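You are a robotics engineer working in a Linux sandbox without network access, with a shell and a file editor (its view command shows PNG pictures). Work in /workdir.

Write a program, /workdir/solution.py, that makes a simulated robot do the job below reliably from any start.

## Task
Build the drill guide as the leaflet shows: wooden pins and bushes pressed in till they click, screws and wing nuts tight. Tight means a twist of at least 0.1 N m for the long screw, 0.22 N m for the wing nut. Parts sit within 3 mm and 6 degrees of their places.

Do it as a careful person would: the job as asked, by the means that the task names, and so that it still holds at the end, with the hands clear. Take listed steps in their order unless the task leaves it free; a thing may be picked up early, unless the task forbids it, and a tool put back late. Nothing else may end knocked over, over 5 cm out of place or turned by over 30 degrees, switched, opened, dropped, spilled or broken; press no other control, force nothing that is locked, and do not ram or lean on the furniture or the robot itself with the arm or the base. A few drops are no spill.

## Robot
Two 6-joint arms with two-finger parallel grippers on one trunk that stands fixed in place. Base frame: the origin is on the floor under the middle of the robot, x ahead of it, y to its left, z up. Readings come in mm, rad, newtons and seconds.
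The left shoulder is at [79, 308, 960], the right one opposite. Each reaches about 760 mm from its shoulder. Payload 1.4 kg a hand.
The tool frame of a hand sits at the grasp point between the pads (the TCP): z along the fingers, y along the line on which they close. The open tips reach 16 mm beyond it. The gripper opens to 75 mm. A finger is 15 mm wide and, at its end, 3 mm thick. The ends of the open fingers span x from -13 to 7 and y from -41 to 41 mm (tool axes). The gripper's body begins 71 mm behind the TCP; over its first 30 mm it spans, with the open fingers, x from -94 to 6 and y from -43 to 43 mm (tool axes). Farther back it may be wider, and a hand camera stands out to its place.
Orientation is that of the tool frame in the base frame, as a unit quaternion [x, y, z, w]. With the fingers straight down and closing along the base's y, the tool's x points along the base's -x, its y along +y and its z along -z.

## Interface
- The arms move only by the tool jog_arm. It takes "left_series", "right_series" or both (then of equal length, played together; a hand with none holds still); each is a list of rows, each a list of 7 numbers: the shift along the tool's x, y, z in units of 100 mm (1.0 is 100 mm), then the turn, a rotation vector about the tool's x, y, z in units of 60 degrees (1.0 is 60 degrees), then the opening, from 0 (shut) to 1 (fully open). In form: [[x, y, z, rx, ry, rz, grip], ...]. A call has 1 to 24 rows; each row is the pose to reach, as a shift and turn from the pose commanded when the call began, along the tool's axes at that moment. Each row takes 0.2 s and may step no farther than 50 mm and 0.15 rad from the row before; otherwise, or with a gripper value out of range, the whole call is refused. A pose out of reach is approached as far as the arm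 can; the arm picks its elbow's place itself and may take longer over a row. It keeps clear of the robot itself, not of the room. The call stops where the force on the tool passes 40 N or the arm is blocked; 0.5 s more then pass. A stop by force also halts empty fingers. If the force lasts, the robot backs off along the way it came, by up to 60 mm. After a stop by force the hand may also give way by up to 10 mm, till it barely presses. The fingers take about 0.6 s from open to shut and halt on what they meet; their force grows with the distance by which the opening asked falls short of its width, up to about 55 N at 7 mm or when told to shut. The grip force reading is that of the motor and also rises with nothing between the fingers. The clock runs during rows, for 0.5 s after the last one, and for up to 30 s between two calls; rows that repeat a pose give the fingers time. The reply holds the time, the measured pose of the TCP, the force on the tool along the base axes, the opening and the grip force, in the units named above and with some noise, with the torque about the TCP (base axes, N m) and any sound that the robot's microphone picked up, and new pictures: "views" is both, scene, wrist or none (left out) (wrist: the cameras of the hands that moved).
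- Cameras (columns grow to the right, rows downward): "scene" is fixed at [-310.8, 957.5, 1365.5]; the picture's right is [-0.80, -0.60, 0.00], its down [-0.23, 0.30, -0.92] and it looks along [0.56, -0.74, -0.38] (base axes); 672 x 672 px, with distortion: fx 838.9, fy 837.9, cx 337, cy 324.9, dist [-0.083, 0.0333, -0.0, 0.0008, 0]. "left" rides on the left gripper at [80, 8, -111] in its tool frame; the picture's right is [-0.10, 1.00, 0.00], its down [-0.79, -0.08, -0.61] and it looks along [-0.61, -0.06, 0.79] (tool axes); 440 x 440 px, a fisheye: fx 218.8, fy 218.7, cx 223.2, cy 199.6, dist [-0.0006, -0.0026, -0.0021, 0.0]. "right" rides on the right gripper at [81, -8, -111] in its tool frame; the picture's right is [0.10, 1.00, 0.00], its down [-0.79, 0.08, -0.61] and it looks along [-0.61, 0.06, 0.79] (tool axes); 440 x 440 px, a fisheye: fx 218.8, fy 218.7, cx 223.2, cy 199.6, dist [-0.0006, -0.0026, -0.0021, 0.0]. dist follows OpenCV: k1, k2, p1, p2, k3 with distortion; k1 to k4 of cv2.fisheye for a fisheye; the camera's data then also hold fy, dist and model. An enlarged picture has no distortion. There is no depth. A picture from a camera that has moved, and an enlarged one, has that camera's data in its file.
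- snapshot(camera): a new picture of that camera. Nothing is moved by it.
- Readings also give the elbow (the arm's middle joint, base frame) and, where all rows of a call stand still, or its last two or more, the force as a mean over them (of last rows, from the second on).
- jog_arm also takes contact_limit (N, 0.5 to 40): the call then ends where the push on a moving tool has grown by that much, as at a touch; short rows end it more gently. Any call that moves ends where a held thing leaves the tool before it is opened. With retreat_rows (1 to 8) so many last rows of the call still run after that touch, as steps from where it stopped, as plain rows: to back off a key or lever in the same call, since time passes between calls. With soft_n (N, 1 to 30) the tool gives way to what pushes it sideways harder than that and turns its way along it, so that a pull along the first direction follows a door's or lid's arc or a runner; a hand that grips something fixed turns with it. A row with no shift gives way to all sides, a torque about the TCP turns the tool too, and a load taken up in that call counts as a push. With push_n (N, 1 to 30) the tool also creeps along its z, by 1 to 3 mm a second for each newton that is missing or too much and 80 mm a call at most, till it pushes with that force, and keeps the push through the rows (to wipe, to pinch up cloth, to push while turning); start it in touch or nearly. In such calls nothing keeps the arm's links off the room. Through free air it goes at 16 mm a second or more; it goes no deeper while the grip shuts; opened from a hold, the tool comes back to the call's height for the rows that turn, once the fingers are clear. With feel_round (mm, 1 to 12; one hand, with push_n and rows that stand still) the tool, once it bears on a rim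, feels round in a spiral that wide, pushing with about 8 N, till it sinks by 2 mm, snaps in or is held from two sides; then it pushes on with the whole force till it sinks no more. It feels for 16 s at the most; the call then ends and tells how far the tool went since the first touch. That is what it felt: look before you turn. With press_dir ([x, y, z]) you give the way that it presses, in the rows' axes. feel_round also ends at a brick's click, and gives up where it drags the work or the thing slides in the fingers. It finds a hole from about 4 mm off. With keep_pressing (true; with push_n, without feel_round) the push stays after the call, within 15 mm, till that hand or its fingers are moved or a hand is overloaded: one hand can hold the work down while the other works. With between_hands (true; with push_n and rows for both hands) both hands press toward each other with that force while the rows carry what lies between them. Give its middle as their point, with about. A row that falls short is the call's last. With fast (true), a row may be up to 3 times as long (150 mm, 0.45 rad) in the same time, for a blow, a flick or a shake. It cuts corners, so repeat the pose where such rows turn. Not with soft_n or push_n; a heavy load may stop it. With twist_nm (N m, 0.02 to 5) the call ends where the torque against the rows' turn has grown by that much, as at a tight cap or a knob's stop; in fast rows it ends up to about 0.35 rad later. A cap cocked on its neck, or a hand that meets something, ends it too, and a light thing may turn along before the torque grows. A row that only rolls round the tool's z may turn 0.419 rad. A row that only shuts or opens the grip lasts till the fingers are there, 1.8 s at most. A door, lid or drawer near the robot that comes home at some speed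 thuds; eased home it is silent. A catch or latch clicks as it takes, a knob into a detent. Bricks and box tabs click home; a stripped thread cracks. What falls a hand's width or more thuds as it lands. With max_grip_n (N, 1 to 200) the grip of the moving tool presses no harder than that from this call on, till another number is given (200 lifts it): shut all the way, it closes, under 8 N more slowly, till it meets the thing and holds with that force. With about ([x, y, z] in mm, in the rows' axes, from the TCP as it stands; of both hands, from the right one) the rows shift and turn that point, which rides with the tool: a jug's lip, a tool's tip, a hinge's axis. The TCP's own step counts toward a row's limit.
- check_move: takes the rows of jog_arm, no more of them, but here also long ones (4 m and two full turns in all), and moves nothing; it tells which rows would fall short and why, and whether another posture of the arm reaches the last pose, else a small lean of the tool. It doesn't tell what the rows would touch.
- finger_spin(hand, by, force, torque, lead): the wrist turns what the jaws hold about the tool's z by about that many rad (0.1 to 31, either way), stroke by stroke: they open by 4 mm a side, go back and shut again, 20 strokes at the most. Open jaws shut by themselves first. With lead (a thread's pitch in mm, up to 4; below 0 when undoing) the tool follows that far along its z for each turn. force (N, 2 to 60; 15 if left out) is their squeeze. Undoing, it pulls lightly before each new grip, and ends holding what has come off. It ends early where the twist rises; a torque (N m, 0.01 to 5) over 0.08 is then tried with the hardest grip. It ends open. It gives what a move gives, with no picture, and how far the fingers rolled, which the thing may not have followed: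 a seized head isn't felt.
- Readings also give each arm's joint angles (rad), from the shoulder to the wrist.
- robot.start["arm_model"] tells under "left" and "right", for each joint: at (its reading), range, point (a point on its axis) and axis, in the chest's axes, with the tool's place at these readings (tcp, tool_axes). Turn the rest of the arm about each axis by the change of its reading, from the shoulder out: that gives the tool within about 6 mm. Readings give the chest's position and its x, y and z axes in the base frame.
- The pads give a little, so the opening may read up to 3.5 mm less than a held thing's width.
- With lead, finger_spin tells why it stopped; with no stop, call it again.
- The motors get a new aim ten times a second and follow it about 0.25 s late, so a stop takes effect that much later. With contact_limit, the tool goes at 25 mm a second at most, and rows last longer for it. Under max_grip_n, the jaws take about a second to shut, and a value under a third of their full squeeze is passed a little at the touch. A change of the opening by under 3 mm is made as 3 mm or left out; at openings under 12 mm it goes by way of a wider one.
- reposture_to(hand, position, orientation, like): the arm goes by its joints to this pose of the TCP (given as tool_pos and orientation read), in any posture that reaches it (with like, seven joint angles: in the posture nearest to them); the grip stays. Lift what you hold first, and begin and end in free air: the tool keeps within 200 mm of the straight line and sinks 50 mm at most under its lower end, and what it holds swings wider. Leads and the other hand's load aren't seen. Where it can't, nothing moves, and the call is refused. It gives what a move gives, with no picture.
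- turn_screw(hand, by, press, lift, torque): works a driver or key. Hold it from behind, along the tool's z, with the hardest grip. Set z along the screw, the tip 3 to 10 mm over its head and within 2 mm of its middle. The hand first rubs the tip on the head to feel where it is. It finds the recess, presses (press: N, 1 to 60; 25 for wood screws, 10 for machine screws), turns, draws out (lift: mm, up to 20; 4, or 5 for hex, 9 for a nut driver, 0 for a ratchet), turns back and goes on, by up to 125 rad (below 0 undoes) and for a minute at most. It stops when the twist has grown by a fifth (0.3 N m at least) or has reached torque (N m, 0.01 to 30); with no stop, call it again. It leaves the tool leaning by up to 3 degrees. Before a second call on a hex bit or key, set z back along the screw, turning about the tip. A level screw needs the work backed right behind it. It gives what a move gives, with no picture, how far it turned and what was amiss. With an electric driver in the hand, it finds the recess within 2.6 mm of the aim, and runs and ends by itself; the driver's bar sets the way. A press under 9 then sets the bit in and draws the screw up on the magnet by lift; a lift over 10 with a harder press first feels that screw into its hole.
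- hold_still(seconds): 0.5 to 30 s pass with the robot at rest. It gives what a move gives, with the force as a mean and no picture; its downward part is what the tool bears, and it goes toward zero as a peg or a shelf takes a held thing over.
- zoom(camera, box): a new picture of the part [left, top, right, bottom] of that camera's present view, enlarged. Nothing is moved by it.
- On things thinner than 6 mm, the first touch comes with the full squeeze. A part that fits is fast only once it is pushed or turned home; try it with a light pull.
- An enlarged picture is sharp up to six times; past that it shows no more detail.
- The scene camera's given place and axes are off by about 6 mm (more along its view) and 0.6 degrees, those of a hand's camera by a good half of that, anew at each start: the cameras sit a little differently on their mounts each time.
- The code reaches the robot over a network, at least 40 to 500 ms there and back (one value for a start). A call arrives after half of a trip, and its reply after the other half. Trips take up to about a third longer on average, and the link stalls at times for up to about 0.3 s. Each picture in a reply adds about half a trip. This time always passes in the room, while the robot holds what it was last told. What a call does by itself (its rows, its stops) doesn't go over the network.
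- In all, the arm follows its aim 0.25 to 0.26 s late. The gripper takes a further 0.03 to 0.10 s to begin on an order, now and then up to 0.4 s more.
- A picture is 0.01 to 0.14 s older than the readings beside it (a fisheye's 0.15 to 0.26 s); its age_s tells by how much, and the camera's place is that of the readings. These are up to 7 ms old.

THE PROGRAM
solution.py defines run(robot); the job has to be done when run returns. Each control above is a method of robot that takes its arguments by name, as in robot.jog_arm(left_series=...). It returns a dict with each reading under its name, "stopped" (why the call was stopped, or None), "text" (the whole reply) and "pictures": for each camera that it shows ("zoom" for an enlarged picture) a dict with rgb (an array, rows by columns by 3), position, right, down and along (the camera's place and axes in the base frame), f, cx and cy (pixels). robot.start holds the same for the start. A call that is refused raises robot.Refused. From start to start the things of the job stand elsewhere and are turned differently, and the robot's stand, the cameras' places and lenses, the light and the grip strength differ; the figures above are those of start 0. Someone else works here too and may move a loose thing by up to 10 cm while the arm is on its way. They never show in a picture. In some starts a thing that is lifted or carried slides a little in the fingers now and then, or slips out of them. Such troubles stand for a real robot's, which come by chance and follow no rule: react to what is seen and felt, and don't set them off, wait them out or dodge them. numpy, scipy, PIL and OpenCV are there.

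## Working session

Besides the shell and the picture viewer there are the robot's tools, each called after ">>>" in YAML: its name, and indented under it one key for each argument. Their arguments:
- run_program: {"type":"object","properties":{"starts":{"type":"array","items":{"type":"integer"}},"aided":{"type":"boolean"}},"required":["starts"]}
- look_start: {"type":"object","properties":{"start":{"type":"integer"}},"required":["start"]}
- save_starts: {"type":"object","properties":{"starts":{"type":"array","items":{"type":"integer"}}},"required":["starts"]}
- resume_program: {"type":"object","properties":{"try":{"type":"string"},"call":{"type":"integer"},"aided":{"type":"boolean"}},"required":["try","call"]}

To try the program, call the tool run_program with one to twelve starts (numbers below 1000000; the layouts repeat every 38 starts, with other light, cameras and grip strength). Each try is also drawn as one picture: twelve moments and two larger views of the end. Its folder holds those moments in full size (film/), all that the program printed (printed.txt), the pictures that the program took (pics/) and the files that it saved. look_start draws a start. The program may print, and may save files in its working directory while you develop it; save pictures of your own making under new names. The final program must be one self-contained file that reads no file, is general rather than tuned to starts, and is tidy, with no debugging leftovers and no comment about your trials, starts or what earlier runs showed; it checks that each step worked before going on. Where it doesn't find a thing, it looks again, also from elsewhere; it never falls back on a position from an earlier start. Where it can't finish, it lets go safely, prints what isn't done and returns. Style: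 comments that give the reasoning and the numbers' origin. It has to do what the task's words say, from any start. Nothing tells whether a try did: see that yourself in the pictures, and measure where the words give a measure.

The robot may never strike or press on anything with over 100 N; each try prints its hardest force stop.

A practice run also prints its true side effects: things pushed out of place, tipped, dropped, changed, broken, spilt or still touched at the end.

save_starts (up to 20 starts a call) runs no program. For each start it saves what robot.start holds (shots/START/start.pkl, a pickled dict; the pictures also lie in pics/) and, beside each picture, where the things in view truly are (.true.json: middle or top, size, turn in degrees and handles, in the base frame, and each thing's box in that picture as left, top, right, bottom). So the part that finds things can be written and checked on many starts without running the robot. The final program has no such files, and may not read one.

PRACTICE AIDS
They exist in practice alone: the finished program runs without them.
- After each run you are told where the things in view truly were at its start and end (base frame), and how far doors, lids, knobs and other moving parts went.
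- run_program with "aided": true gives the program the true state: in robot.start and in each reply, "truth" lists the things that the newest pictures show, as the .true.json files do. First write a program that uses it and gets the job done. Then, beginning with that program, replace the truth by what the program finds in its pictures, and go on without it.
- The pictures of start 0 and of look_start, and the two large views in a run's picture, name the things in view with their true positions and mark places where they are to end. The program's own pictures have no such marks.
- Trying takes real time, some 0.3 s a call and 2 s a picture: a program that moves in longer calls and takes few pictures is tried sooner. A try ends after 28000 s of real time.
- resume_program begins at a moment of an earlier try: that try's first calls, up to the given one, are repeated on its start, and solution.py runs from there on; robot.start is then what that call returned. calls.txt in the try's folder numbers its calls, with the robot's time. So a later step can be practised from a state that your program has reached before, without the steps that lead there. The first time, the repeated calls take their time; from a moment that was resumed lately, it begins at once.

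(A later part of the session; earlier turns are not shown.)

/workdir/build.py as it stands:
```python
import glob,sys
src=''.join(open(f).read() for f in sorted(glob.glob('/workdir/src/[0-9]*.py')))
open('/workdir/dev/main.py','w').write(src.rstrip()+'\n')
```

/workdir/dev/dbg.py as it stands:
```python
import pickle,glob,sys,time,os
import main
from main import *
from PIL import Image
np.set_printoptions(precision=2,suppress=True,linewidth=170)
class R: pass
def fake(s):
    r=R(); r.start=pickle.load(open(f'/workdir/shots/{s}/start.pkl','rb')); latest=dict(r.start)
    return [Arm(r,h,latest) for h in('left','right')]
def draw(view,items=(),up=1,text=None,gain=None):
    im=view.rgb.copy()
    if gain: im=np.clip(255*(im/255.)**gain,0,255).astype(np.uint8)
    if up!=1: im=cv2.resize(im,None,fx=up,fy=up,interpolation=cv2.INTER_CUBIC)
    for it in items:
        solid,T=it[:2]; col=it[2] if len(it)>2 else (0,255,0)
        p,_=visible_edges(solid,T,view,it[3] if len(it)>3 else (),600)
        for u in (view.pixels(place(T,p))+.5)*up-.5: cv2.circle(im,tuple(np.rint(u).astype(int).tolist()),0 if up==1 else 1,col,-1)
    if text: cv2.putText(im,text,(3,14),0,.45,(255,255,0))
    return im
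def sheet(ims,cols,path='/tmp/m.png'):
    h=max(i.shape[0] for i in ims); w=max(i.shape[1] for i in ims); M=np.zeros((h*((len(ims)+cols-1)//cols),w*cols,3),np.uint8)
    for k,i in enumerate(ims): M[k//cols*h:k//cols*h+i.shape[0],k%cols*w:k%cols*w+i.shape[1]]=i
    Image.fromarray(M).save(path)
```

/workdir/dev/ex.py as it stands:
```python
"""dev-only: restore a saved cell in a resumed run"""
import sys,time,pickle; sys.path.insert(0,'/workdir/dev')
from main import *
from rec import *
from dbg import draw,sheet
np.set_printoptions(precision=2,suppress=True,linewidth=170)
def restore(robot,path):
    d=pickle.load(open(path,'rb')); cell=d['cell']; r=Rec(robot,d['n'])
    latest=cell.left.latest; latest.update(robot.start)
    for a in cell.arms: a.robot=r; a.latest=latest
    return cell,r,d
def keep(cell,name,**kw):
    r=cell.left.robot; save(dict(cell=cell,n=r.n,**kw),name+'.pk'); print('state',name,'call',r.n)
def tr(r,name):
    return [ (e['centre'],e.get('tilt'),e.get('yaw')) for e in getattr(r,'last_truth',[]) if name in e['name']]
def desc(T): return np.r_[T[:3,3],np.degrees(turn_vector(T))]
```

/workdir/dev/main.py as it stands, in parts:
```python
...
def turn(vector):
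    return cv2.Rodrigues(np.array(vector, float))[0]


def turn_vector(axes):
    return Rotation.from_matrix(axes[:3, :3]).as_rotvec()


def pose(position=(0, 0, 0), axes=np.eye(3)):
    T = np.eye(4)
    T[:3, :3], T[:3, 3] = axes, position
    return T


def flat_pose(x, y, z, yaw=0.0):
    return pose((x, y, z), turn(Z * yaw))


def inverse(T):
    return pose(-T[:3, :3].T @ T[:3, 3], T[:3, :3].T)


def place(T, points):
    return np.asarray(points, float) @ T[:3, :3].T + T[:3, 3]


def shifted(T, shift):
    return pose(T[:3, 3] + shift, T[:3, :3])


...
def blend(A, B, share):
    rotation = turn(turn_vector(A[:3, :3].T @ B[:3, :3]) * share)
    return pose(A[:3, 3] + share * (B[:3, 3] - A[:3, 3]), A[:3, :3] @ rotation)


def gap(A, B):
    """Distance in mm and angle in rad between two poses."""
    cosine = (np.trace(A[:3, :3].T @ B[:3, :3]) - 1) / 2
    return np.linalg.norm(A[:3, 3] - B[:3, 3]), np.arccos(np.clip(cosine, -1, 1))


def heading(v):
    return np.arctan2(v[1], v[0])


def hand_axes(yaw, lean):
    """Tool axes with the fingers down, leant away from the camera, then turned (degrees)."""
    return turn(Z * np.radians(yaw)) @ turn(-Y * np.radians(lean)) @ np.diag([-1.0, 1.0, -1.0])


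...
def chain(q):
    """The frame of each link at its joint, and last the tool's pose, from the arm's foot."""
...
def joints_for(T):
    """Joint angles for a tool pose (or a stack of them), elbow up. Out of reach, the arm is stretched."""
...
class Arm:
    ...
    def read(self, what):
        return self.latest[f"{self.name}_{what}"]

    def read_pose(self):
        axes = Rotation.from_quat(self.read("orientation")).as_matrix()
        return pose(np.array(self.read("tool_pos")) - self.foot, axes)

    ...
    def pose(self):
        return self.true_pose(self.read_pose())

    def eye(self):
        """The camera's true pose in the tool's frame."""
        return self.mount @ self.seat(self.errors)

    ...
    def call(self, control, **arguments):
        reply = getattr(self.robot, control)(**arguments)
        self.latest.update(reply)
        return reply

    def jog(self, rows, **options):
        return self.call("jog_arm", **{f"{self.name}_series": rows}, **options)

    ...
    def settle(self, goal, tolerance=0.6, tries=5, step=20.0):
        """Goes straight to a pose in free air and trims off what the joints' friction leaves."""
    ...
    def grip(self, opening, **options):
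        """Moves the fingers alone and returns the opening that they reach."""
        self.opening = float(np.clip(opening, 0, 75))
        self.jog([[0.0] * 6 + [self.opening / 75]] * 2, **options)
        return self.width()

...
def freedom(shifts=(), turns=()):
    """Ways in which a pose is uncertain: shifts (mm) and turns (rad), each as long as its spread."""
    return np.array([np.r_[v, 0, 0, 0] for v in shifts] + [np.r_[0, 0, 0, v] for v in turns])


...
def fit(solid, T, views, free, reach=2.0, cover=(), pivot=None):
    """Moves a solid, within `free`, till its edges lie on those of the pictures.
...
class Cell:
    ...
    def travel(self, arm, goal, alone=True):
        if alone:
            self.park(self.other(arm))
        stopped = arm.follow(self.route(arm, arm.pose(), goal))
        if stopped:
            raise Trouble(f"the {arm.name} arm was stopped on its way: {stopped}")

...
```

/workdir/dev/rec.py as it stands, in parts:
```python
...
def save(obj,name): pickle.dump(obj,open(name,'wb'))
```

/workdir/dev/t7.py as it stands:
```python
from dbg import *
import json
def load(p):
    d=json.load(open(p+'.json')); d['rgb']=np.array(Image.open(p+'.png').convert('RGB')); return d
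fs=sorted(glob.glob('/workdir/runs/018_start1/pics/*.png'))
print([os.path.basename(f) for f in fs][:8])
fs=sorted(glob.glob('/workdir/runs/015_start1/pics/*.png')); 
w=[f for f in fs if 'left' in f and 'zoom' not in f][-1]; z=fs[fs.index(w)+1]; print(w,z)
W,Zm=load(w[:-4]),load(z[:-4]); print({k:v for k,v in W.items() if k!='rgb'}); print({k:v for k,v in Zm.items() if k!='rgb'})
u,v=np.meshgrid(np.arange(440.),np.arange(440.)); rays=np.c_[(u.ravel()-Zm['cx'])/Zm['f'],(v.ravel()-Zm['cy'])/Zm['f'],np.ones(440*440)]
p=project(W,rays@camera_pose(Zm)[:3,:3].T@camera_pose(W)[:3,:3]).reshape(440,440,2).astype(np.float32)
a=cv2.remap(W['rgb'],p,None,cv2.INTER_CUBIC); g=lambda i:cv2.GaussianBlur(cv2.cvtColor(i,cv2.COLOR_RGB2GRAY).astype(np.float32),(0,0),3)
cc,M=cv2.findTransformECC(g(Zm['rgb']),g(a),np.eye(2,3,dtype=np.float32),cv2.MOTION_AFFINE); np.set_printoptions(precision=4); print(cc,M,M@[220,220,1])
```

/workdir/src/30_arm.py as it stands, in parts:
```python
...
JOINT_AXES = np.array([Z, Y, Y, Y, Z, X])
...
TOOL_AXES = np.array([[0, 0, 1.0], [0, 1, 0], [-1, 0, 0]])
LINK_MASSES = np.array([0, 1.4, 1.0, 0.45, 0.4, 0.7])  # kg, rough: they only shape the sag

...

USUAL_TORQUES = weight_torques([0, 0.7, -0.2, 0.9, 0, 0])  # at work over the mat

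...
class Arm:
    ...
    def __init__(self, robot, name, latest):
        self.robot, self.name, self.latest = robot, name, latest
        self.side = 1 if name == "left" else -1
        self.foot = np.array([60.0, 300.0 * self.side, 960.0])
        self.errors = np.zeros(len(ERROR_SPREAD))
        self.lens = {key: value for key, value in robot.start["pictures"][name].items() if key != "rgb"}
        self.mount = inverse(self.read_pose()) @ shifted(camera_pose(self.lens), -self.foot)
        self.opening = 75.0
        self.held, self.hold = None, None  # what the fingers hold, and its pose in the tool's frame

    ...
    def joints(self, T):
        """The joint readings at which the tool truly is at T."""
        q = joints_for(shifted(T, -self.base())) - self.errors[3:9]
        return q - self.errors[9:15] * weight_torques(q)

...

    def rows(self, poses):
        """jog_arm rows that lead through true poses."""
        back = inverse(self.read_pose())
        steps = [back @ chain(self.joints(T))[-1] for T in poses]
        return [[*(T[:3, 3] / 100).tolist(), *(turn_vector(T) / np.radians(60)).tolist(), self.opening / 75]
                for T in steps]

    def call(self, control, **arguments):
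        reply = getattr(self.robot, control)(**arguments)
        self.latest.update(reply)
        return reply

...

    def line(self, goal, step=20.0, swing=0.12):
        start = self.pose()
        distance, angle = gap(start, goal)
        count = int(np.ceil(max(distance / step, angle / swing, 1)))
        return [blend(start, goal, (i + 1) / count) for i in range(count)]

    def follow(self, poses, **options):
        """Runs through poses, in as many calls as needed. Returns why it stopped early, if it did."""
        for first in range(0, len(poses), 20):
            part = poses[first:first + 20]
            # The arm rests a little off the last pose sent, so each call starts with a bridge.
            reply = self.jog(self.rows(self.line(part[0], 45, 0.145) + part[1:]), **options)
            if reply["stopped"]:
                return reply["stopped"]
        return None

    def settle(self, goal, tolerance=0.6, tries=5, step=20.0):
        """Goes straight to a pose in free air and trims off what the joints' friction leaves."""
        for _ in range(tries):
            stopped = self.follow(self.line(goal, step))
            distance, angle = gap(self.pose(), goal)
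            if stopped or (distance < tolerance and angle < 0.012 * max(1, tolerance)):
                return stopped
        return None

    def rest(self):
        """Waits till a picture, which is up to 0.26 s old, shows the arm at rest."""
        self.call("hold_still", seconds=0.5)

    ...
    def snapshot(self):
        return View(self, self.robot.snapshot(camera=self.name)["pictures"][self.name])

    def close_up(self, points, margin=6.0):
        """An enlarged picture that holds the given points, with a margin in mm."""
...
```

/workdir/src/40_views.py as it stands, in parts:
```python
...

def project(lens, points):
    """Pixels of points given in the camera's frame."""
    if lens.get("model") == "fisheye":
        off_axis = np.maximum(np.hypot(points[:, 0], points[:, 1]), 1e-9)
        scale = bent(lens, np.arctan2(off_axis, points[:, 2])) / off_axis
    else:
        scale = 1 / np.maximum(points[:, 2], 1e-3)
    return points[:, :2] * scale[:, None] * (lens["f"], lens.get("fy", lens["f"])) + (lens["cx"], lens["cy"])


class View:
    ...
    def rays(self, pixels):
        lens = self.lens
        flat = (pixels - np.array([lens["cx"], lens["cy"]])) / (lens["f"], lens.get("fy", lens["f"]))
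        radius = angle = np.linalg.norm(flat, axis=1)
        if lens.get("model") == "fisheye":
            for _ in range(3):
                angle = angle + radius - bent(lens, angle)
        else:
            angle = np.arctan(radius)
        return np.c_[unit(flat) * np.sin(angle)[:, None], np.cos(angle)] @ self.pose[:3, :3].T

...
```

```bash
cd /workdir && python - <<'EOF'
p='src/40_views.py'; s=open(p).read()
s=s.replace('''(lens["f"], lens.get("fy", lens["f"])) + (lens["cx"], lens["cy"])''','''(lens["f"], lens.get("fy", lens["f"])) + centre_of(lens)''')
s=s.replace('''(pixels - np.array([lens["cx"], lens["cy"]]))''','''(pixels - centre_of(lens))''')
s=s.replace('''def project(lens''','''def centre_of(lens):
    """cx and cy count from the picture's corner, arrays from the middle of the first pixel."""
    return np.array([lens["cx"], lens["cy"]]) - 0.5


def project(lens''')
open(p,'w').write(s)
EOF
python build.py; cd dev; python t7.py | tail -2; cd ..
cat > solution.py <<'EOF'
import sys; sys.path.insert(0,'/workdir/dev')
from ex import *
def run(robot):
    cell,r,d=restore(robot,f'/workdir/runs/014_start1/found.pk'); arm=cell.right; out=[]
    arm.grip(0)
    for (x,y,yaw,lean) in ((520,-470,0,15),(620,-430,-10,40)):
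        T=pose((x,y,772),hand_axes(yaw,lean)); cell.travel(arm,T); arm.settle(T,1); arm.settle(shifted(T,-Z*6),1); aim=arm.read_pose(); q0=joints_for(aim); L=[]; A0=aim
        def to(q):
            nonlocal aim
            G=chain(q)[-1]; n=int(max(gap(aim,G)[0]/8,gap(aim,G)[1]/.03))+1; S=[inverse(aim)@blend(aim,G,(i+1)/n) for i in range(n)]
            arm.jog([[*(s[:3,3]/100).tolist(),*(turn_vector(s)/np.radians(60)).tolist(),0] for s in S]); aim=G
            arm.call('hold_still',seconds=2); L.append((q,joints_for(arm.read_pose()),arm.read('contact_force'),arm.read('ft_torque')))
            print(np.degrees(q-L[-1][1]),arm.pose()[:3,3],arm.read('contact_force'),arm.read('ft_torque'))
        to(q0); to(joints_for(shifted(A0,-Z*10)))
        qb=joints_for(shifted(A0,-Z*(50 if lean<20 else 75))); to(qb)
        for j,a in ((3,3),(3,-2),(2,1.5),(2,-1.5),(1,1.5),(0,1.5),(0,-1.5),(4,4),(4,-4),(5,8),(5,-8)): to(qb+np.radians(a)*np.eye(6)[j])
        to(qb); to(q0); to(joints_for(shifted(A0,Z*15))); out.append(L)
    save(out,'L.pk')
EOF
```

```text
0.9610406497253242 [[ 0.9936  0.0005  1.1239]
 [-0.      0.9944  0.7824]] [219.8256 219.5327]
```

>>> resume_program:
  try: "014_start1"
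  call: 87

```text
start 1: the program ran to its end; ended at 287 s after 89 calls; force stops 1, the hardest at 40 N; side effects: none; picture: runs/019_start1/film.png
truly, at the start (base frame, mm): guide fence middle [355.0, -112.0, 752.0], turned -90.0 degrees; bush plate middle [285.0, -112.0, 748.0], turned -90.0 degrees; stop block middle [263.0, -304.0, 752.0], turned 74.0 degrees; wide washer middle [375.0, -362.0, 753.0], turned -90.0 degrees; stop block middle [256.0, -367.0, 752.0], turned 109.0 degrees; wide washer middle [375.0, -422.0, 753.0], turned -90.0 degrees; index pin middle [286.0, 70.0, 762.0], turned 119.0 degrees; blue drill bush middle [235.0, 220.0, 752.0], turned -147.0 degrees; red drill bush middle [265.0, 158.0, 752.0], turned 107.0 degrees; blue drill bush middle [332.0, 207.0, 753.0], turned -84.0 degrees; red drill bush middle [465.0, 236.0, 752.0], turned 31.0 degrees; blue drill bush middle [237.0, 305.0, 752.0], turned 131.0 degrees; red drill bush middle [379.0, 158.0, 752.0], turned 106.0 degrees; blue drill bush middle [230.0, 162.0, 752.0], turned 78.0 degrees; locating pin middle [425.0, 288.0, 764.0], turned -90.0 degrees; long screw middle [260.0, 34.0, 746.0], turned -19.0 degrees
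truly, at the end (base frame, mm): guide fence middle [355.0, -112.0, 752.0], turned -90.0 degrees; bush plate middle [285.0, -112.0, 748.0], turned -90.0 degrees; stop block middle [264.0, -304.0, 752.0], turned 74.0 degrees; wide washer middle [375.0, -362.0, 753.0], turned -90.0 degrees; stop block middle [257.0, -367.0, 752.0], turned 109.0 degrees; wide washer middle [375.0, -422.0, 753.0], turned -90.0 degrees; index pin middle [286.0, 69.0, 762.0], turned 119.0 degrees; blue drill bush middle [235.0, 219.0, 752.0], turned -147.0 degrees; red drill bush middle [265.0, 157.0, 752.0], turned 107.0 degrees; blue drill bush middle [333.0, 208.0, 750.0], turned -87.0 degrees; red drill bush middle [465.0, 236.0, 752.0], turned 31.0 degrees; blue drill bush middle [237.0, 304.0, 752.0], turned 131.0 degrees; red drill bush middle [379.0, 157.0, 752.0], turned 106.0 degrees; blue drill bush middle [230.0, 161.0, 752.0], turned 78.0 degrees; locating pin middle [425.0, 288.0, 764.0], turned -90.0 degrees; long screw middle [260.0, 33.0, 746.0], turned -19.0 degrees
-475.95  759.45] [-4.9, 4.8, 26.3] [0.14, 0.37, -0.01]
[ 0.63  6.24  1.87 -7.6   2.59 -0.53] [ 523.75 -472.36  759.9 ] [-7.5, 2.3, 26.7] [0.02, 0.4, -0.06]
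[-0.3   6.26  1.73 -7.16 -1.91 -0.86] [ 522.97 -475.81  759.75] [-5.2, 3.7, 26.4] [0.25, 0.32, 0.01]
[ 0.19  6.11  2.01 -6.99  1.61  0.35] [ 524.44 -473.43  759.72] [-5.4, 2.1, 25.3] [0.03, 0.42, 0.04]
[ 0.09  6.11  2.07 -7.95 -0.9  -1.21] [ 524.63 -475.61  759.66] [-5.2, 3.0, 26.9] [0.25, 0.39, -0.05]
[ 0.03  5.99  2.26 -7.38  0.19  0.12] [ 526.01 -474.53  759.69] [-5.1, 1.8, 25.6] [0.11, 0.4, 0.06]
[ 0.06 -0.96  1.18  0.4   0.21 -0.06] [ 524.07 -473.71  763.39] [2.5, -1.0, -0.8] [-0.03, -0.02, 0.01]
[-0.06 -0.74  0.39 -0.18  0.28 -0.11] [ 517.84 -469.91  776.68] [-0.2, 0.1, -1.5] [-0.04, -0.03, -0.03]
[-0.18  0.06  0.12 -0.19 -0.07  0.04] [ 619.76 -430.07  765.13] [-1.0, 0.3, 1.0] [-0.02, -0.02, -0.04]
[-0.22  0.93 -0.04  0.21 -0.05  0.03] [ 623.22 -430.91  762.15] [-0.8, -0.5, 2.6] [0.02, 0.02, -0.01]
[-0.21 10.75 -0.97 -4.47 -0.08 -0.01] [ 639.83 -436.03  761.3 ] [-0.9, -0.2, 0.8] [0.02, -0.03, -0.01]
[-0.3  10.84 -0.65 -2.5  -0.03 -0.02] [ 638.94 -435.13  761.16] [1.1, 0.3, 1.0] [-0.04, -0.12, 0.02]
[-0.31 10.8  -1.23 -5.19  0.01 -0.05] [ 642.59 -436.25  763.41] [0.2, 0.0, 0.1] [0.01, 0.07, -0.02]
[-0.35 11.19 -0.93 -3.02  0.07 -0.13] [ 636.78 -434.21  761.13] [2.2, -1.0, 1.0] [0.01, 0.0, 0.02]
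[-0.38 10.76 -1.12 -4.75  0.21 -0.16] [ 647.75 -437.77  767.38] [-2.0, 0.1, 1.1] [0.01, -0.01, 0.04]
[-0.3  11.45 -0.5  -3.18  0.07 -0.14] [ 644.6  -437.05  760.23] [0.5, -0.3, 3.3] [0.05, 0.09, -0.02]
[-0.25 10.17 -0.46 -3.64  0.09 -0.04] [ 647.41 -425.07  761.13] [0.6, -0.6, -0.2] [-0.04, -0.11, -0.01]
[-0.56 10.37 -0.59 -4.02 -0.11 -0.19] [ 639.69 -446.06  761.18] [-0.3, 0.8, -0.2] [-0.04, -0.12, 0.05]
[-0.17 10.55 -0.71 -4.49  0.29 -0.21] [ 643.16 -426.54  761.54] [1.5, -1.5, -0.1] [-0.02, -0.01, -0.04]
[-0.21 10.68 -1.03 -3.93 -0.51 -0.21] [ 638.07 -446.01  761.47] [0.4, 1.4, -0.3] [0.01, -0.02, 0.07]
[-0.2  10.64 -0.78 -4.54  0.24  0.18] [ 641.5  -431.51  761.38] [0.1, -0.9, -1.3] [-0.03, 0.03, -0.01]
[-0.34 10.71 -0.78 -4.71 -0.1  -0.36] [ 639.72 -440.74  761.66] [1.6, -0.7, 0.9] [0.05, 0.0, -0.02]
[-0.37 10.72 -1.07 -4.1   0.29  0.34] [ 640.34 -436.14  761.39] [0.3, 0.0, 0.7] [-0.04, -0.06, 0.02]
[-0.34  9.31  0.79 -6.02  0.1   0.06] [ 628.07 -431.8   827.31] [-0.8, 0.5, -0.9] [-0.02, -0.02, -0.02]
[-0.21  8.79  1.35 -5.89  0.14  0.05] [ 627.76 -432.9   841.12] [0.4, 0.0, -1.4] [-0.02, -0.04, -0.02]
```

```bash
cd /workdir && head -12 runs/019_start1/printed.txt; grep -n "stopped" runs/019_start1/log.txt | cut -c1-600
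```

```text
[ 0.09 -0.02 -0.02  0.04 -0.01 -0.03] [ 518.25 -470.39  765.05] [0.7, -0.4, 0.6] [0.0, -0.01, -0.01]
[ 0.07  0.98  0.35 -0.86 -0.12  0.03] [ 520.55 -471.09  762.6 ] [-2.0, 0.1, 5.0] [0.02, 0.05, -0.01]
[ 0.21  6.33  1.56 -7.89  0.02 -0.36] [ 520.54 -472.29  759.32] [-9.1, 4.3, 26.7] [0.09, 0.24, 0.03]
[ 0.14  5.94  2.38 -5.87  0.2  -0.49] [ 520.75 -472.31  759.38] [-5.1, 2.5, 26.4] [0.18, 0.32, -0.06]
[  0.18   6.22   1.86 -10.     0.16  -0.61] [ 521.51 -472.78  759.59] [-5.5, 2.9, 27.6] [0.17, 0.45, -0.04]
[ 0.17  6.54  2.57 -7.01  0.18 -0.66] [ 521.3  -472.58  759.14] [-6.5, 2.7, 29.1] [0.12, 0.31, 0.0]
[ 0.11  5.84  1.21 -8.86  0.14 -0.78] [ 522.69 -472.59  759.9 ] [-9.3, 4.1, 25.1] [0.17, 0.3, -0.03]
[ 0.2   7.35  2.44 -8.47  0.15 -0.58] [ 522.22 -473.28  759.11] [-6.5, 2.9, 30.6] [0.18, 0.39, -0.03]
[ 0.74  6.13  1.99 -7.92  1.53 -0.56] [ 523.47 -470.98  759.53] [-6.7, 1.6, 26.7] [0.21, 0.39, -0.03]
[-0.51  6.2   1.81 -7.5  -0.83 -0.56] [ 521.8  -475.95  759.45] [-4.9, 4.8, 26.3] [0.14, 0.37, -0.01]
[ 0.63  6.24  1.87 -7.6   2.59 -0.53] [ 523.75 -472.36  759.9 ] [-7.5, 2.3, 26.7] [0.02, 0.4, -0.06]
[-0.3   6.26  1.73 -7.16 -1.91 -0.86] [ 522.97 -475.81  759.75] [-5.2, 3.7, 26.4] [0.25, 0.32, 0.01]
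60:147 jog_arm r n=9 [43.9, -1.0, 47.9, 0.0, 0.0, 0.0, 0.0] {} -> t=224.7 p=[539.6, -439.0, 764.8] F=[-2.2, 1.7, 0.0] T=[-0.01, 0.04, 0.01] w=0.0/0.1 {'stopped': 'stopped in row 6 (right hand): the force on the tool passed its limit at 40 N (the readings are from after the stop); the commanded pose is now the measured one', "right joints allow a turn about the tool's z of": [2.094, -1.92], 'stops so far': '1, the hardest at 40 N', 'stopped in row 6 (right hand)': 'the force on the tool passed its limit at 40 N (the readings are from after the stop); the commanded pose is now the measured one'}
```

```bash
cd /workdir && python - <<'EOF'
p='src/30_arm.py'; s=open(p).read()
s=s.replace('''USUAL_TORQUES =''','''def giving_way(q, force):
    """The lead of the joints' aims (rad) at which the fingertips push with a force (N)."""
    frames = chain(q)
    tip = place(frames[-1], 12 * Z)
    torques = [frame[:3, :3] @ axis @ np.cross(tip - frame[:3, 3], force) for frame, axis in zip(frames, JOINT_AXES)]
    return np.array(torques) / 1000 / STIFFNESS


USUAL_TORQUES =''')
s=s.replace('''LINK_MASSES =''','''STIFFNESS = np.array([120, 120, 130, 10, 10, 10.0])  # N m per rad, from pressing on the mat
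LINK_MASSES =''')
a=s.index('    def rows(self'); b=s.index('    def call(')
s=s[:a]+s[b:]
a=s.index('    def line(self')
s=s[:a]+'''    def send(self, aims, **options):
        """Runs through aims, given as the poses that would be read. Returns why it stopped early, if it did."""
        path = [self.aim]
        for aim in aims:
            distance, angle = gap(path[-1], aim)
            count = int(np.ceil(max(distance / 48, angle / 0.146, 1)))
            path += [blend(path[-1], aim, (i + 1) / count) for i in range(count)]
        for first in range(1, len(path), 24):
            steps = inverse(self.aim) @ path[first:first + 24]
            reply = self.jog([[*(T[:3, 3] / 100).tolist(), *(turn_vector(T) / np.radians(60)).tolist(),
                               self.opening / 75] for T in steps], **options)
            if reply["stopped"]:
                self.aim = self.read_pose()
                return reply["stopped"]
            self.aim = self.aim @ steps[-1]
        return None

    def aim_for(self, T, push=0.0):
        """What to aim at for the tool to be at T and to push down there (N)."""
        q = self.joints(T)
        return chain(q + giving_way(q, -push * Z))[-1]

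'''+s[a:]
a=s.index('    def follow(self'); b=s.index('    def settle(')
s=s[:a]+'''    def follow(self, poses, **options):
        """Runs through poses in free air, counted from where the tool is: that takes out the sag."""
        self.aim = self.read_pose()
        return self.send([self.aim_for(T) for T in poses], **options)

    def bear(self, T, push, rows=3, wait=1):
        """Moves the aim on to T and a downward push, counted from the last aim, as the tool may be held up."""
        goal = self.aim_for(T, push)
        return self.send([blend(self.aim, goal, min((i + 1) / rows, 1)) for i in range(rows + wait)])

'''+s[b:]
s=s.replace('''        self.opening = 75.0
''','''        self.opening, self.aim = 75.0, self.read_pose()
''')
open(p,'w').write(s)
EOF
python build.py
cat >> dev/ex.py <<'EOF'
def extra(arm):
    t=arm.latest['text']; return [l for l in t.split('\n') if not l.startswith(('left_','right_','chest','time','left joints','right joints'))]
EOF
cat > solution.py <<'EOF'
import sys; sys.path.insert(0,'/workdir/dev')
from ex import *
def run(robot):
    cell,r,d=restore(robot,'/workdir/runs/015_start1/a.pk'); arm=cell.left; ims=[]; arm.aim=arm.read_pose()
    pin=arm.held; board=[t for t in cell.things if t.kind=='board'][0]; hole=place(board.pose,(40,48,21))
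    def over(dz,yaw=-35): 
        A=pose(hole+Z*dz,turn(Z*np.radians(yaw))); B=inverse(arm.hold); k=heading(-B[:3,0]); return A@flat_pose(0,0,0,-k)@B
    def show(tag): print(tag,(arm.pose()@arm.hold)[:3,3]-hole,arm.read('contact_force'),extra(arm))
    for dz,f in ((0,0),(0,2),(-4,2),(-8,4),(-9,8),(-10,12),(-11,16),(-11,0)): arm.bear(over(dz),f); show((dz,f))
    def look():
        arm.rest(); w=arm.snapshot(); v=arm.close_up([hole,hole+Z*36],8)
        B,s=fit(board.solid,board.pose,[w],freedom((3*X,3*Y,1.5*Z),(0.02*Z,0.005*X,0.005*Y)),3,[(pin.solid,pose(hole-12*Z))]); h=place(B,(40,48,21))
        P,s=fit(pin.solid,pose(h-12*Z),[v],freedom((1*X,1*Y,3*Z)),3,[(board.solid,B)]); print('depth',P[:3,3]-h,s,h-hole); ims.append(draw(v,[(pin.solid,P,(0,255,0),[(board.solid,B)])]))
    arm.grip(20); arm.held=None; arm.settle(shifted(arm.pose(),Z*22),1); look(); arm.grip(0); keep(cell,'a')
    axes=hand_axes(-35,22); tip=np.array([4.5,0,16]); top=hole+Z*33
    G=pose(top-axes@tip,axes); arm.settle(shifted(G,Z*8),0.7); look()
    def show(tag): print(tag,place(arm.pose(),tip)-top,arm.read('contact_force'),extra(arm))
    for f in (0,3,8,12,16,20,24,28,32,36,16,3): st=arm.bear(G,f); show(f)
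    arm.bear(G,0); arm.settle(shifted(G,Z*8),1); arm.grip(20); look(); keep(cell,'b')
    sheet(ims,3,'m.png')
EOF
```

```text
(no output)
```

>>> resume_program:
  try: "015_start1"
  call: 124

```text
start 1: the program ran to its end; ended at 220 s after 46 calls; force stops 0; side effects: none; picture: runs/020_start1/film.png
truly, at the start (base frame, mm): guide fence middle [355.0, -112.0, 752.0], turned -90.0 degrees; bush plate middle [285.0, -112.0, 748.0], turned -90.0 degrees; stop block middle [263.0, -304.0, 752.0], turned 74.0 degrees; wide washer middle [375.0, -362.0, 753.0], turned -90.0 degrees; stop block middle [256.0, -367.0, 752.0], turned 109.0 degrees; wide washer middle [375.0, -422.0, 753.0], turned -90.0 degrees; index pin middle [286.0, 70.0, 762.0], turned 119.0 degrees; blue drill bush middle [235.0, 220.0, 752.0], turned -147.0 degrees; red drill bush middle [265.0, 158.0, 752.0], turned 107.0 degrees; blue drill bush middle [332.0, 207.0, 753.0], turned -84.0 degrees; red drill bush middle [465.0, 236.0, 752.0], turned 31.0 degrees; blue drill bush middle [237.0, 305.0, 752.0], turned 131.0 degrees; red drill bush middle [379.0, 158.0, 752.0], turned 106.0 degrees; blue drill bush middle [230.0, 162.0, 752.0], turned 78.0 degrees; locating pin middle [425.0, 288.0, 764.0], turned -90.0 degrees; long screw middle [260.0, 34.0, 746.0], turned -19.0 degrees
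truly, at the end (base frame, mm): guide fence middle [355.0, -112.0, 752.0], turned -90.0 degrees; bush plate middle [285.0, -112.0, 748.0], turned -90.0 degrees; stop block middle [263.0, -304.0, 752.0], turned 74.0 degrees; wide washer middle [375.0, -362.0, 753.0], turned -90.0 degrees; stop block middle [256.0, -367.0, 752.0], turned 109.0 degrees; wide washer middle [375.0, -422.0, 753.0], turned -90.0 degrees; index pin middle [286.0, 70.0, 762.0], turned 119.0 degrees; blue drill bush middle [235.0, 220.0, 752.0], turned -147.0 degrees; red drill bush middle [265.0, 158.0, 752.0], turned 107.0 degrees; blue drill bush middle [332.0, 207.0, 752.0], turned -84.0 degrees; red drill bush middle [465.0, 236.0, 752.0], turned 31.0 degrees; blue drill bush middle [237.0, 305.0, 752.0], turned 131.0 degrees; red drill bush middle [379.0, 158.0, 752.0], turned 106.0 degrees; blue drill bush middle [230.0, 162.0, 752.0], turned 78.0 degrees; locating pin middle [425.0, 288.0, 764.0], turned -90.0 degrees; long screw middle [260.0, 34.0, 746.0], turned -19.0 degrees
(0, 0) [-1.85  0.74 -1.07] [0.3, 0.0, -0.6] []
(0, 2) [-2.25  1.69 -1.29] [-3.4, 3.6, 0.9] []
(-4, 2) [-2.18  1.38 -1.12] [4.4, -2.7, 2.4] []
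(-8, 4) [-2.67  1.32 -1.98] [2.0, -1.9, 5.6] []
(-9, 8) [-3.4   1.25 -2.39] [-0.5, 0.7, 7.0] []
(-10, 12) [-3.84  1.16 -3.2 ] [5.2, -3.4, 9.0] []
(-11, 16) [-4.17  2.41 -4.27] [-1.1, 0.5, 12.3] []
(-11, 0) [-1.41 -0.21 -0.75] [7.6, -6.1, 3.0] []
depth [  0.2    0.21 -13.3 ] 0.21444141353348795 [ 1.   -0.18 -0.65]
state a call 142
depth [  0.71   0.66 -12.  ] 0.19325702694088295 [ 1.19 -0.67  1.15]
0 [-1.23  1.99 -1.6 ] [-4.6, 3.3, -0.5] []
3 [ -8.85   8.04 -16.34] [2.8, -2.9, 0.0] []
8 [-19.51  17.59 -29.46] [-3.3, 2.0, -0.4] []
12 [-21.18  18.86 -31.52] [-3.8, 2.5, 2.4] []
16 [-21.67  18.35 -32.12] [3.6, -2.1, 4.1] []
20 [-22.62  19.4  -32.89] [-2.6, 2.1, 7.4] []
24 [-23.1   19.97 -33.17] [4.6, -3.4, 9.7] []
28 [-24.21  20.11 -34.17] [2.0, -1.9, 12.5] []
32 [-24.63  20.23 -34.66] [0.5, -0.2, 14.2] []
36 [-25.15  21.41 -35.23] [0.3, -0.9, 16.1] []
16 [-21.03  19.66 -32.33] [-2.3, 1.8, 5.0] []
3 [ -8.29   9.92 -20.14] [10.9, -8.5, -1.6] []
depth [ -0.14   0.64 -11.99] 0.24404459689673474 [ 1.69 -1.71 -0.37]
state b call 170
```

View /workdir/runs/020_start1/m.png

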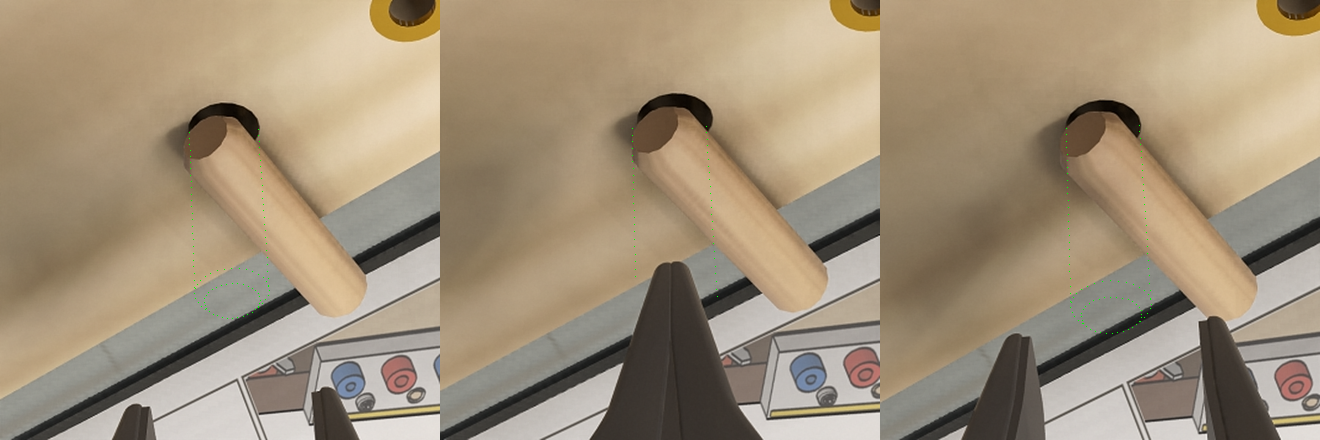

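```bash
cd /workdir && cat > solution.py <<'EOF'
import sys; sys.path.insert(0,'/workdir/dev')
from ex import *
def run(robot):
    cell,r,d=restore(robot,'/workdir/runs/015_start1/a.pk'); arm=cell.left; ims=[]; arm.aim=arm.read_pose()
    def still(n,G):
        out=[]
        for i in range(n):
            out.append(np.r_[arm.pose()[:3,3]-G[:3,3]].round(1).tolist()); arm.rest()
        print('  ',out)
    T0=arm.pose(); still(5,T0)
    G=shifted(T0,Z*25); arm.settle(G,1); still(4,G); arm.aim=arm.read_pose(); G=arm.pose(); q0=joints_for(arm.aim)
    for dz,rows in ((-4,1),(-4,1),(-4,8),(-4,8),(16,4),(-16,20),(16,20),(-16,2),(0,1),(1,1),(-1,1)):
        G=shifted(G,Z*dz); arm.bear(G,0,rows,0); print(dz,rows,np.degrees(joints_for(arm.aim)-joints_for(arm.read_pose()))); still(4,G)
EOF
```

```text
(no output)
```

>>> resume_program:
  try: "015_start1"
  call: 124

```text
start 1: the program ran to its end; ended at 254 s after 69 calls; force stops 0; side effects: jig dowel2 is still touched; picture: runs/021_start1/film.png
truly, at the start (base frame, mm): guide fence middle [355.0, -112.0, 752.0], turned -90.0 degrees; bush plate middle [285.0, -112.0, 748.0], turned -90.0 degrees; stop block middle [263.0, -304.0, 752.0], turned 74.0 degrees; wide washer middle [375.0, -362.0, 753.0], turned -90.0 degrees; stop block middle [256.0, -367.0, 752.0], turned 109.0 degrees; wide washer middle [375.0, -422.0, 753.0], turned -90.0 degrees; index pin middle [286.0, 70.0, 762.0], turned 119.0 degrees; blue drill bush middle [235.0, 220.0, 752.0], turned -147.0 degrees; red drill bush middle [265.0, 158.0, 752.0], turned 107.0 degrees; blue drill bush middle [332.0, 207.0, 753.0], turned -84.0 degrees; red drill bush middle [465.0, 236.0, 752.0], turned 31.0 degrees;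 blue drill bush middle [237.0, 305.0, 752.0], turned 131.0 degrees; red drill bush middle [379.0, 158.0, 752.0], turned 106.0 degrees; blue drill bush middle [230.0, 162.0, 752.0], turned 78.0 degrees; locating pin middle [425.0, 288.0, 764.0], turned -90.0 degrees; long screw middle [260.0, 34.0, 746.0], turned -19.0 degrees
truly, at the end (base frame, mm): guide fence middle [355.0, -112.0, 752.0], turned -90.0 degrees; bush plate middle [285.0, -112.0, 748.0], turned -90.0 degrees; stop block middle [263.0, -304.0, 752.0], turned 74.0 degrees; wide washer middle [375.0, -362.0, 753.0], turned -90.0 degrees; stop block middle [256.0, -367.0, 752.0], turned 109.0 degrees; wide washer middle [375.0, -422.0, 753.0], turned -90.0 degrees; index pin middle [286.0, 70.0, 762.0], turned 119.0 degrees; blue drill bush middle [235.0, 220.0, 752.0], turned -147.0 degrees; red drill bush middle [265.0, 158.0, 752.0], turned 107.0 degrees; blue drill bush middle [332.0, 207.0, 752.0], turned -84.0 degrees; red drill bush middle [465.0, 236.0, 752.0], turned 31.0 degrees; blue drill bush middle [237.0, 305.0, 752.0], turned 131.0 degrees; red drill bush middle [379.0, 158.0, 752.0], turned 106.0 degrees; blue drill bush middle [230.0, 162.0, 752.0], turned 78.0 degrees; locating pin middle [425.0, 288.0, 764.0], turned -90.0 degrees; long screw middle [260.0, 34.0, 746.0], turned -19.0 degrees
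   [[0.0, 0.0, 0.0], [-0.8, 0.1, -1.0], [-0.8, 0.1, -1.0], [-0.8, 0.2, -1.0], [-0.8, 0.2, -1.1]]
   [[-1.1, 0.8, -3.4], [-0.9, 0.9, -3.0], [-0.9, 0.9, -3.0], [-0.9, 0.9, -3.0]]
-4 1 [ 0.07 -0.1   0.78 -0.49  0.03  0.08]
   [[0.2, -1.3, 2.7], [0.9, -0.5, 2.9], [0.9, -0.5, 2.9], [0.9, -0.5, 2.9]]
-4 1 [ 0.08 -0.01  1.2  -0.77 -0.04  0.03]
   [[1.0, -1.7, 5.5], [1.2, -1.2, 4.8], [1.2, -1.2, 4.8], [1.2, -1.2, 4.7]]
-4 8 [ 0.05 -0.31  1.85 -1.25  0.    0.05]
   [[1.2, -1.8, 5.6], [1.1, -1.8, 5.3], [1.1, -1.8, 5.3], [1.0, -1.6, 5.2]]
-4 8 [-0.01 -0.56  2.05 -1.19  0.03 -0.  ]
   [[2.0, -1.7, 4.3], [2.0, -1.7, 4.2], [2.0, -1.7, 4.1], [1.9, -1.7, 4.1]]
16 4 [-0.13 -1.01  1.12 -0.54  0.1  -0.07]
   [[0.6, 0.9, -4.3], [0.0, -0.0, -4.7], [0.0, -0.0, -4.7], [0.0, -0.0, -4.6]]
-16 20 [ 0.04 -0.68  2.18 -1.2  -0.02  0.14]
   [[1.9, -2.2, 3.9], [1.9, -2.2, 4.1], [1.9, -2.2, 4.0], [1.9, -2.2, 4.0]]
16 20 [ 0.01 -1.18  1.54 -0.69  0.01  0.05]
   [[0.4, -0.5, -3.8], [0.4, -0.5, -3.7], [0.6, -0.5, -3.7], [0.6, -0.7, -3.6]]
-16 2 [ 0.12 -0.64  1.77 -0.94  0.01  0.12]
   [[0.8, -2.4, 2.3], [0.5, -0.3, 0.8], [0.6, -0.4, 0.8], [0.6, -0.4, 0.8]]
0 1 [-0.02 -0.46  1.11 -0.7   0.05 -0.01]
   [[0.6, -0.4, 0.7], [0.6, -0.4, 0.7], [0.5, -0.3, 0.7], [0.5, -0.3, 0.7]]
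1 1 [-0.01 -0.36  0.68 -0.37  0.04  0.  ]
   [[0.3, -0.2, -0.3], [0.3, -0.3, -0.2], [0.4, -0.4, -0.1], [0.4, -0.4, -0.1]]
-1 1 [ 0.06 -0.52  1.6  -0.89  0.04  0.06]
   [[1.0, -1.8, 2.6], [1.3, -0.9, 1.4], [1.3, -0.9, 1.4], [1.3, -0.9, 1.4]]
```

```bash
cd /workdir && cat > solution.py <<'EOF'
import sys; sys.path.insert(0,'/workdir/dev')
from ex import *
def run(robot):
    cell,r,d=restore(robot,'/workdir/runs/015_start1/a.pk'); arm=cell.left; ims=[]; arm.aim=arm.read_pose()
    pin=arm.held; board=[t for t in cell.things if t.kind=='board'][0]; hole=place(board.pose,(40,48,21))
    def over(dz,yaw=-35): 
        A=pose(hole+Z*dz,turn(Z*np.radians(yaw))); B=inverse(arm.hold); k=heading(-B[:3,0]); return A@flat_pose(0,0,0,-k)@B
    def off(): return (arm.pose()@arm.hold)[:3,3]-hole
    # free-air rehearsal of landing strategies, 30 mm above the board
    for mode in ('open','trim','anchor'):
      for k in range(4):
        arm.follow(arm.line(over(60,-35+3*k),8)); arm.rest()
        arm.follow(arm.line(over(40,-35+3*k),2)); arm.rest(); arm.aim=arm.read_pose(); trim=np.zeros(3); out=[(off()-30*Z).round(1).tolist()]
        for dz in (7,4,2,0,-2):
            G=over(30+dz,-35+3*k)
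            if mode=='anchor': arm.aim=arm.read_pose()
            if mode=='trim' and dz<7: trim-=0.6*off()*(1,1,0)
            arm.bear(shifted(G,trim),0,5,2); out.append((off()-30*Z).round(1).tolist())
        print(mode,out)
EOF
```

```text
(no output)
```

>>> resume_program:
  try: "015_start1"
  call: 124

```text
start 1: the program ran to its end; ended at 371 s after 108 calls; force stops 0; side effects: jig dowel2 is still touched; picture: runs/022_start1/film.png
truly, at the start (base frame, mm): guide fence middle [355.0, -112.0, 752.0], turned -90.0 degrees; bush plate middle [285.0, -112.0, 748.0], turned -90.0 degrees; stop block middle [263.0, -304.0, 752.0], turned 74.0 degrees; wide washer middle [375.0, -362.0, 753.0], turned -90.0 degrees; stop block middle [256.0, -367.0, 752.0], turned 109.0 degrees; wide washer middle [375.0, -422.0, 753.0], turned -90.0 degrees; index pin middle [286.0, 70.0, 762.0], turned 119.0 degrees; blue drill bush middle [235.0, 220.0, 752.0], turned -147.0 degrees; red drill bush middle [265.0, 158.0, 752.0], turned 107.0 degrees; blue drill bush middle [332.0, 207.0, 753.0], turned -84.0 degrees; red drill bush middle [465.0, 236.0, 752.0], turned 31.0 degrees; blue drill bush middle [237.0, 305.0, 752.0], turned 131.0 degrees; red drill bush middle [379.0, 158.0, 752.0], turned 106.0 degrees; blue drill bush middle [230.0, 162.0, 752.0], turned 78.0 degrees; locating pin middle [425.0, 288.0, 764.0], turned -90.0 degrees; long screw middle [260.0, 34.0, 746.0], turned -19.0 degrees
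truly, at the end (base frame, mm): guide fence middle [355.0, -112.0, 752.0], turned -90.0 degrees; bush plate middle [285.0, -112.0, 748.0], turned -90.0 degrees; stop block middle [263.0, -304.0, 752.0], turned 74.0 degrees; wide washer middle [375.0, -362.0, 753.0], turned -90.0 degrees; stop block middle [256.0, -367.0, 752.0], turned 109.0 degrees; wide washer middle [375.0, -422.0, 753.0], turned -90.0 degrees; index pin middle [286.0, 70.0, 762.0], turned 119.0 degrees; blue drill bush middle [235.0, 220.0, 752.0], turned -147.0 degrees; red drill bush middle [265.0, 158.0, 752.0], turned 107.0 degrees; blue drill bush middle [332.0, 207.0, 753.0], turned -84.0 degrees; red drill bush middle [465.0, 236.0, 752.0], turned 31.0 degrees; blue drill bush middle [237.0, 305.0, 752.0], turned 131.0 degrees; red drill bush middle [379.0, 158.0, 752.0], turned 106.0 degrees; blue drill bush middle [230.0, 162.0, 752.0], turned 78.0 degrees; locating pin middle [425.0, 288.0, 764.0], turned -90.0 degrees; long screw middle [260.0, 34.0, 746.0], turned -19.0 degrees
open [[-2.8, 2.3, 2.3], [2.4, -1.2, 13.5], [0.8, -1.0, 8.7], [1.2, -1.3, 7.3], [0.5, -1.1, 5.2], [-0.7, 0.5, 0.2]]
open [[0.1, 0.3, 8.0], [-1.4, 0.9, 5.3], [-1.6, 0.3, 2.7], [-1.3, 0.1, 2.4], [-0.8, 0.4, -0.3], [-1.7, 0.8, -5.1]]
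open [[0.9, -0.9, 15.0], [-1.6, 0.8, 1.9], [-1.1, 0.3, 0.1], [0.3, -1.0, 0.7], [-0.3, -0.1, -2.1], [-0.8, -0.2, -3.3]]
open [[-3.0, 2.8, 7.1], [2.5, -2.4, 10.3], [0.8, -1.6, 5.5], [0.0, 0.1, 0.6], [1.0, -1.1, 0.8], [2.2, -2.5, 2.2]]
trim [[-0.2, 1.5, 12.6], [1.2, -0.4, 6.4], [-1.6, 1.7, -1.6], [-2.0, 1.9, -2.9], [-0.3, -0.3, 0.4], [1.8, -2.1, -0.4]]
trim [[0.3, 1.3, 11.2], [0.8, -0.3, 8.7], [-0.6, 0.5, 5.2], [-0.7, 0.1, 2.9], [2.6, -1.8, 4.6], [-1.3, 0.6, -2.3]]
trim [[0.4, -1.6, 12.9], [-2.5, 2.9, -0.6], [0.9, -0.2, 1.4], [-1.2, 0.5, -3.4], [0.0, 0.1, -3.1], [0.8, -0.5, -4.2]]
trim [[-1.8, 2.5, 7.3], [2.8, -0.6, 10.1], [-0.2, 0.6, 3.9], [-1.1, 1.3, 1.2], [0.3, -0.2, 3.1], [1.0, -0.7, 3.0]]
anchor [[-1.6, -0.1, 15.4], [1.9, -1.0, 10.1], [0.4, -0.0, 2.7], [-0.6, 0.8, 0.1], [-0.4, 0.9, 0.1], [-0.3, 0.8, -4.4]]
anchor [[-1.5, -0.2, 7.8], [-0.4, -0.1, 7.6], [-0.8, 0.5, 2.4], [0.5, -0.9, 4.2], [-0.0, 1.0, -3.1], [-0.5, 0.7, -3.2]]
anchor [[-2.3, 1.6, 6.4], [1.7, -1.1, 12.8], [-2.1, 1.6, -0.2], [1.8, -0.9, 7.4], [-1.0, 0.8, -3.0], [0.3, -0.5, -1.1]]
anchor [[-3.0, 1.9, 5.0], [1.1, -0.9, 10.5], [-0.5, 1.4, 0.2], [-1.1, 2.1, -0.4], [1.2, -0.3, 2.7], [0.8, -1.9, 0.3]]
```

```bash
cd /workdir && cat > solution.py <<'EOF'
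import sys; sys.path.insert(0,'/workdir/dev')
from ex import *
def run(robot):
    cell,r,d=restore(robot,'/workdir/runs/015_start1/a.pk'); arm=cell.left; ims=[]; arm.aim=arm.read_pose()
    arm.follow(arm.line(shifted(arm.pose(),Z*50),8)); arm.rest(); q=joints_for(arm.aim); L=[]
    def lead(): return np.degrees(q-joints_for(arm.read_pose()))
    def go(dq,n,wait=0):
        nonlocal q
        arm.send([chain(q+np.radians(dq)*min(1,(i+1)/n))[-1] for i in range(n+wait)]); q=q+np.radians(dq)
        a=lead(); t=arm.latest['time']; arm.rest(); L.append((dq,n,wait,t,a,lead())); return a,lead()
    e=np.eye(6)
    for tag,dq,wait in (('zero',0*e[2],0),('elbow',1.5*e[2],0),('elbow wait',1.5*e[2],2),('shoulder',1*e[1],0),('roll',3*e[5],0)):
        out=[]
        for n in (1,2,3,4,5,6,8,11,15):
            for sg in (1,-1) if tag!='zero' else (1,):
                a,b=go(sg*dq,n,wait); out.append(f"{sg*n:+d}:{b[1]:.2f},{a[2]:.2f}>{b[2]:.2f}")
        print(tag,' '.join(out))
    save(L,'L.pk')
EOF
```

```text
(no output)
```

>>> resume_program:
  try: "015_start1"
  call: 124

```text
start 1: the program crashed; ended at 269 s after 69 calls; force stops 0; side effects: jig dowel2 is still touched; picture: runs/023_start1/film.png
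truly, at the start (base frame, mm): guide fence middle [355.0, -112.0, 752.0], turned -90.0 degrees; bush plate middle [285.0, -112.0, 748.0], turned -90.0 degrees; stop block middle [263.0, -304.0, 752.0], turned 74.0 degrees; wide washer middle [375.0, -362.0, 753.0], turned -90.0 degrees; stop block middle [256.0, -367.0, 752.0], turned 109.0 degrees; wide washer middle [375.0, -422.0, 753.0], turned -90.0 degrees; index pin middle [286.0, 70.0, 762.0], turned 119.0 degrees; blue drill bush middle [235.0, 220.0, 752.0], turned -147.0 degrees; red drill bush middle [265.0, 158.0, 752.0], turned 107.0 degrees; blue drill bush middle [332.0, 207.0, 753.0], turned -84.0 degrees; red drill bush middle [465.0, 236.0, 752.0], turned 31.0 degrees; blue drill bush middle [237.0, 305.0, 752.0], turned 131.0 degrees; red drill bush middle [379.0, 158.0, 752.0], turned 106.0 degrees; blue drill bush middle [230.0, 162.0, 752.0], turned 78.0 degrees; locating pin middle [425.0, 288.0, 764.0], turned -90.0 degrees; long screw middle [260.0, 34.0, 746.0], turned -19.0 degrees
truly, at the end (base frame, mm): guide fence middle [355.0, -112.0, 752.0], turned -90.0 degrees; bush plate middle [285.0, -112.0, 748.0], turned -90.0 degrees; stop block middle [263.0, -304.0, 752.0], turned 74.0 degrees; wide washer middle [375.0, -362.0, 753.0], turned -90.0 degrees; stop block middle [256.0, -367.0, 752.0], turned 109.0 degrees; wide washer middle [375.0, -422.0, 753.0], turned -90.0 degrees; index pin middle [286.0, 70.0, 762.0], turned 119.0 degrees; blue drill bush middle [235.0, 220.0, 752.0], turned -147.0 degrees; red drill bush middle [265.0, 158.0, 752.0], turned 107.0 degrees; blue drill bush middle [332.0, 207.0, 753.0], turned -84.0 degrees; red drill bush middle [465.0, 236.0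, 752.0], turned 31.0 degrees; blue drill bush middle [237.0, 305.0, 752.0], turned 131.0 degrees; red drill bush middle [379.0, 158.0, 752.0], turned 106.0 degrees; blue drill bush middle [230.0, 162.0, 752.0], turned 78.0 degrees; locating pin middle [425.0, 288.0, 764.0], turned -90.0 degrees; long screw middle [260.0, 34.0, 746.0], turned -19.0 degrees
zero +1:0.12,-0.34>-0.34 +2:0.09,-0.87>-0.28 +3:0.15,-0.28>-0.39 +4:0.15,-0.39>-0.39 +5:0.15,-0.39>-0.43 +6:0.21,-0.43>-0.54 +8:0.21,-0.54>-0.54 +11:0.21,-0.54>-0.54 +15:0.31,-0.74>-0.74
elbow +1:0.34,-0.46>-0.38 -1:0.11,-0.03>-0.11 +2:-0.33,-0.28>0.60 -2:-1.50,2.69>3.39 +3:-0.06,-0.64>-0.39 -3:-0.04,-0.55>-0.15 +4:0.42,-0.70>-1.42 -4:0.18,-2.20>-1.43 +5:-0.89,0.35>1.22 -5:-0.78,1.21>0.90 +6:-0.59,0.88>1.56 -6:-1.14,2.57>1.80 +8:0.38,-1.00>-1.00 -8:-1.11,0.52>1.43 +11:0.27,-0.49>-0.61 -11:-1.81,2.66>3.88 +15:-0.52,0.58>1.01 -15:-1.23,2.23>2.53
Traceback (most recent call last):
  File "solution.py", line 16, in run
    a,b=go(sg*dq,n,wait); out.append(f"{sg*n:+d}:{b[1]:.2f},{a[2]:.2f}>{b[2]:.2f}")
        ~~^^^^^^^^^^^^^^
  File "solution.py", line 9, in go
    arm.send([chain(q+np.radians(dq)*min(1,(i+1)/n))[-1] for i in range(n+wait)]); q=q+np.radians(dq)
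    ~~~~~~~~^^^^^^^^^^^^^^^^^^^^^^^^^^^^^^^^^^^^^^^^^^^^^^^^^^^^^^^^^^^^^^^^^^^^^
  File "/workdir/dev/main.py", line 400, in send
    reply = self.jog([[*(T[:3, 3] / 100).tolist(), *(turn_vector(T) / np.radians(60)).tolist(),
  File "/workdir/dev/main.py", line 389, in jog
    return self.call("jog_arm", **{f"{self.name}_series": rows}, **options)
           ~~~~~~~~~^^^^^^^^^^^^^^^^^^^^^^^^^^^^^^^^^^^^^^^^^^^^^^^^^^^^^^^
  File "/workdir/dev/main.py", line 384, in call
    reply = getattr(self.robot, control)(**arguments)
  File "/workdir/dev/rec.py", line 11, in call
    r=f(**kw); s.n+=1
Refused: row 1 steps farther than a row can; nothing moved
```

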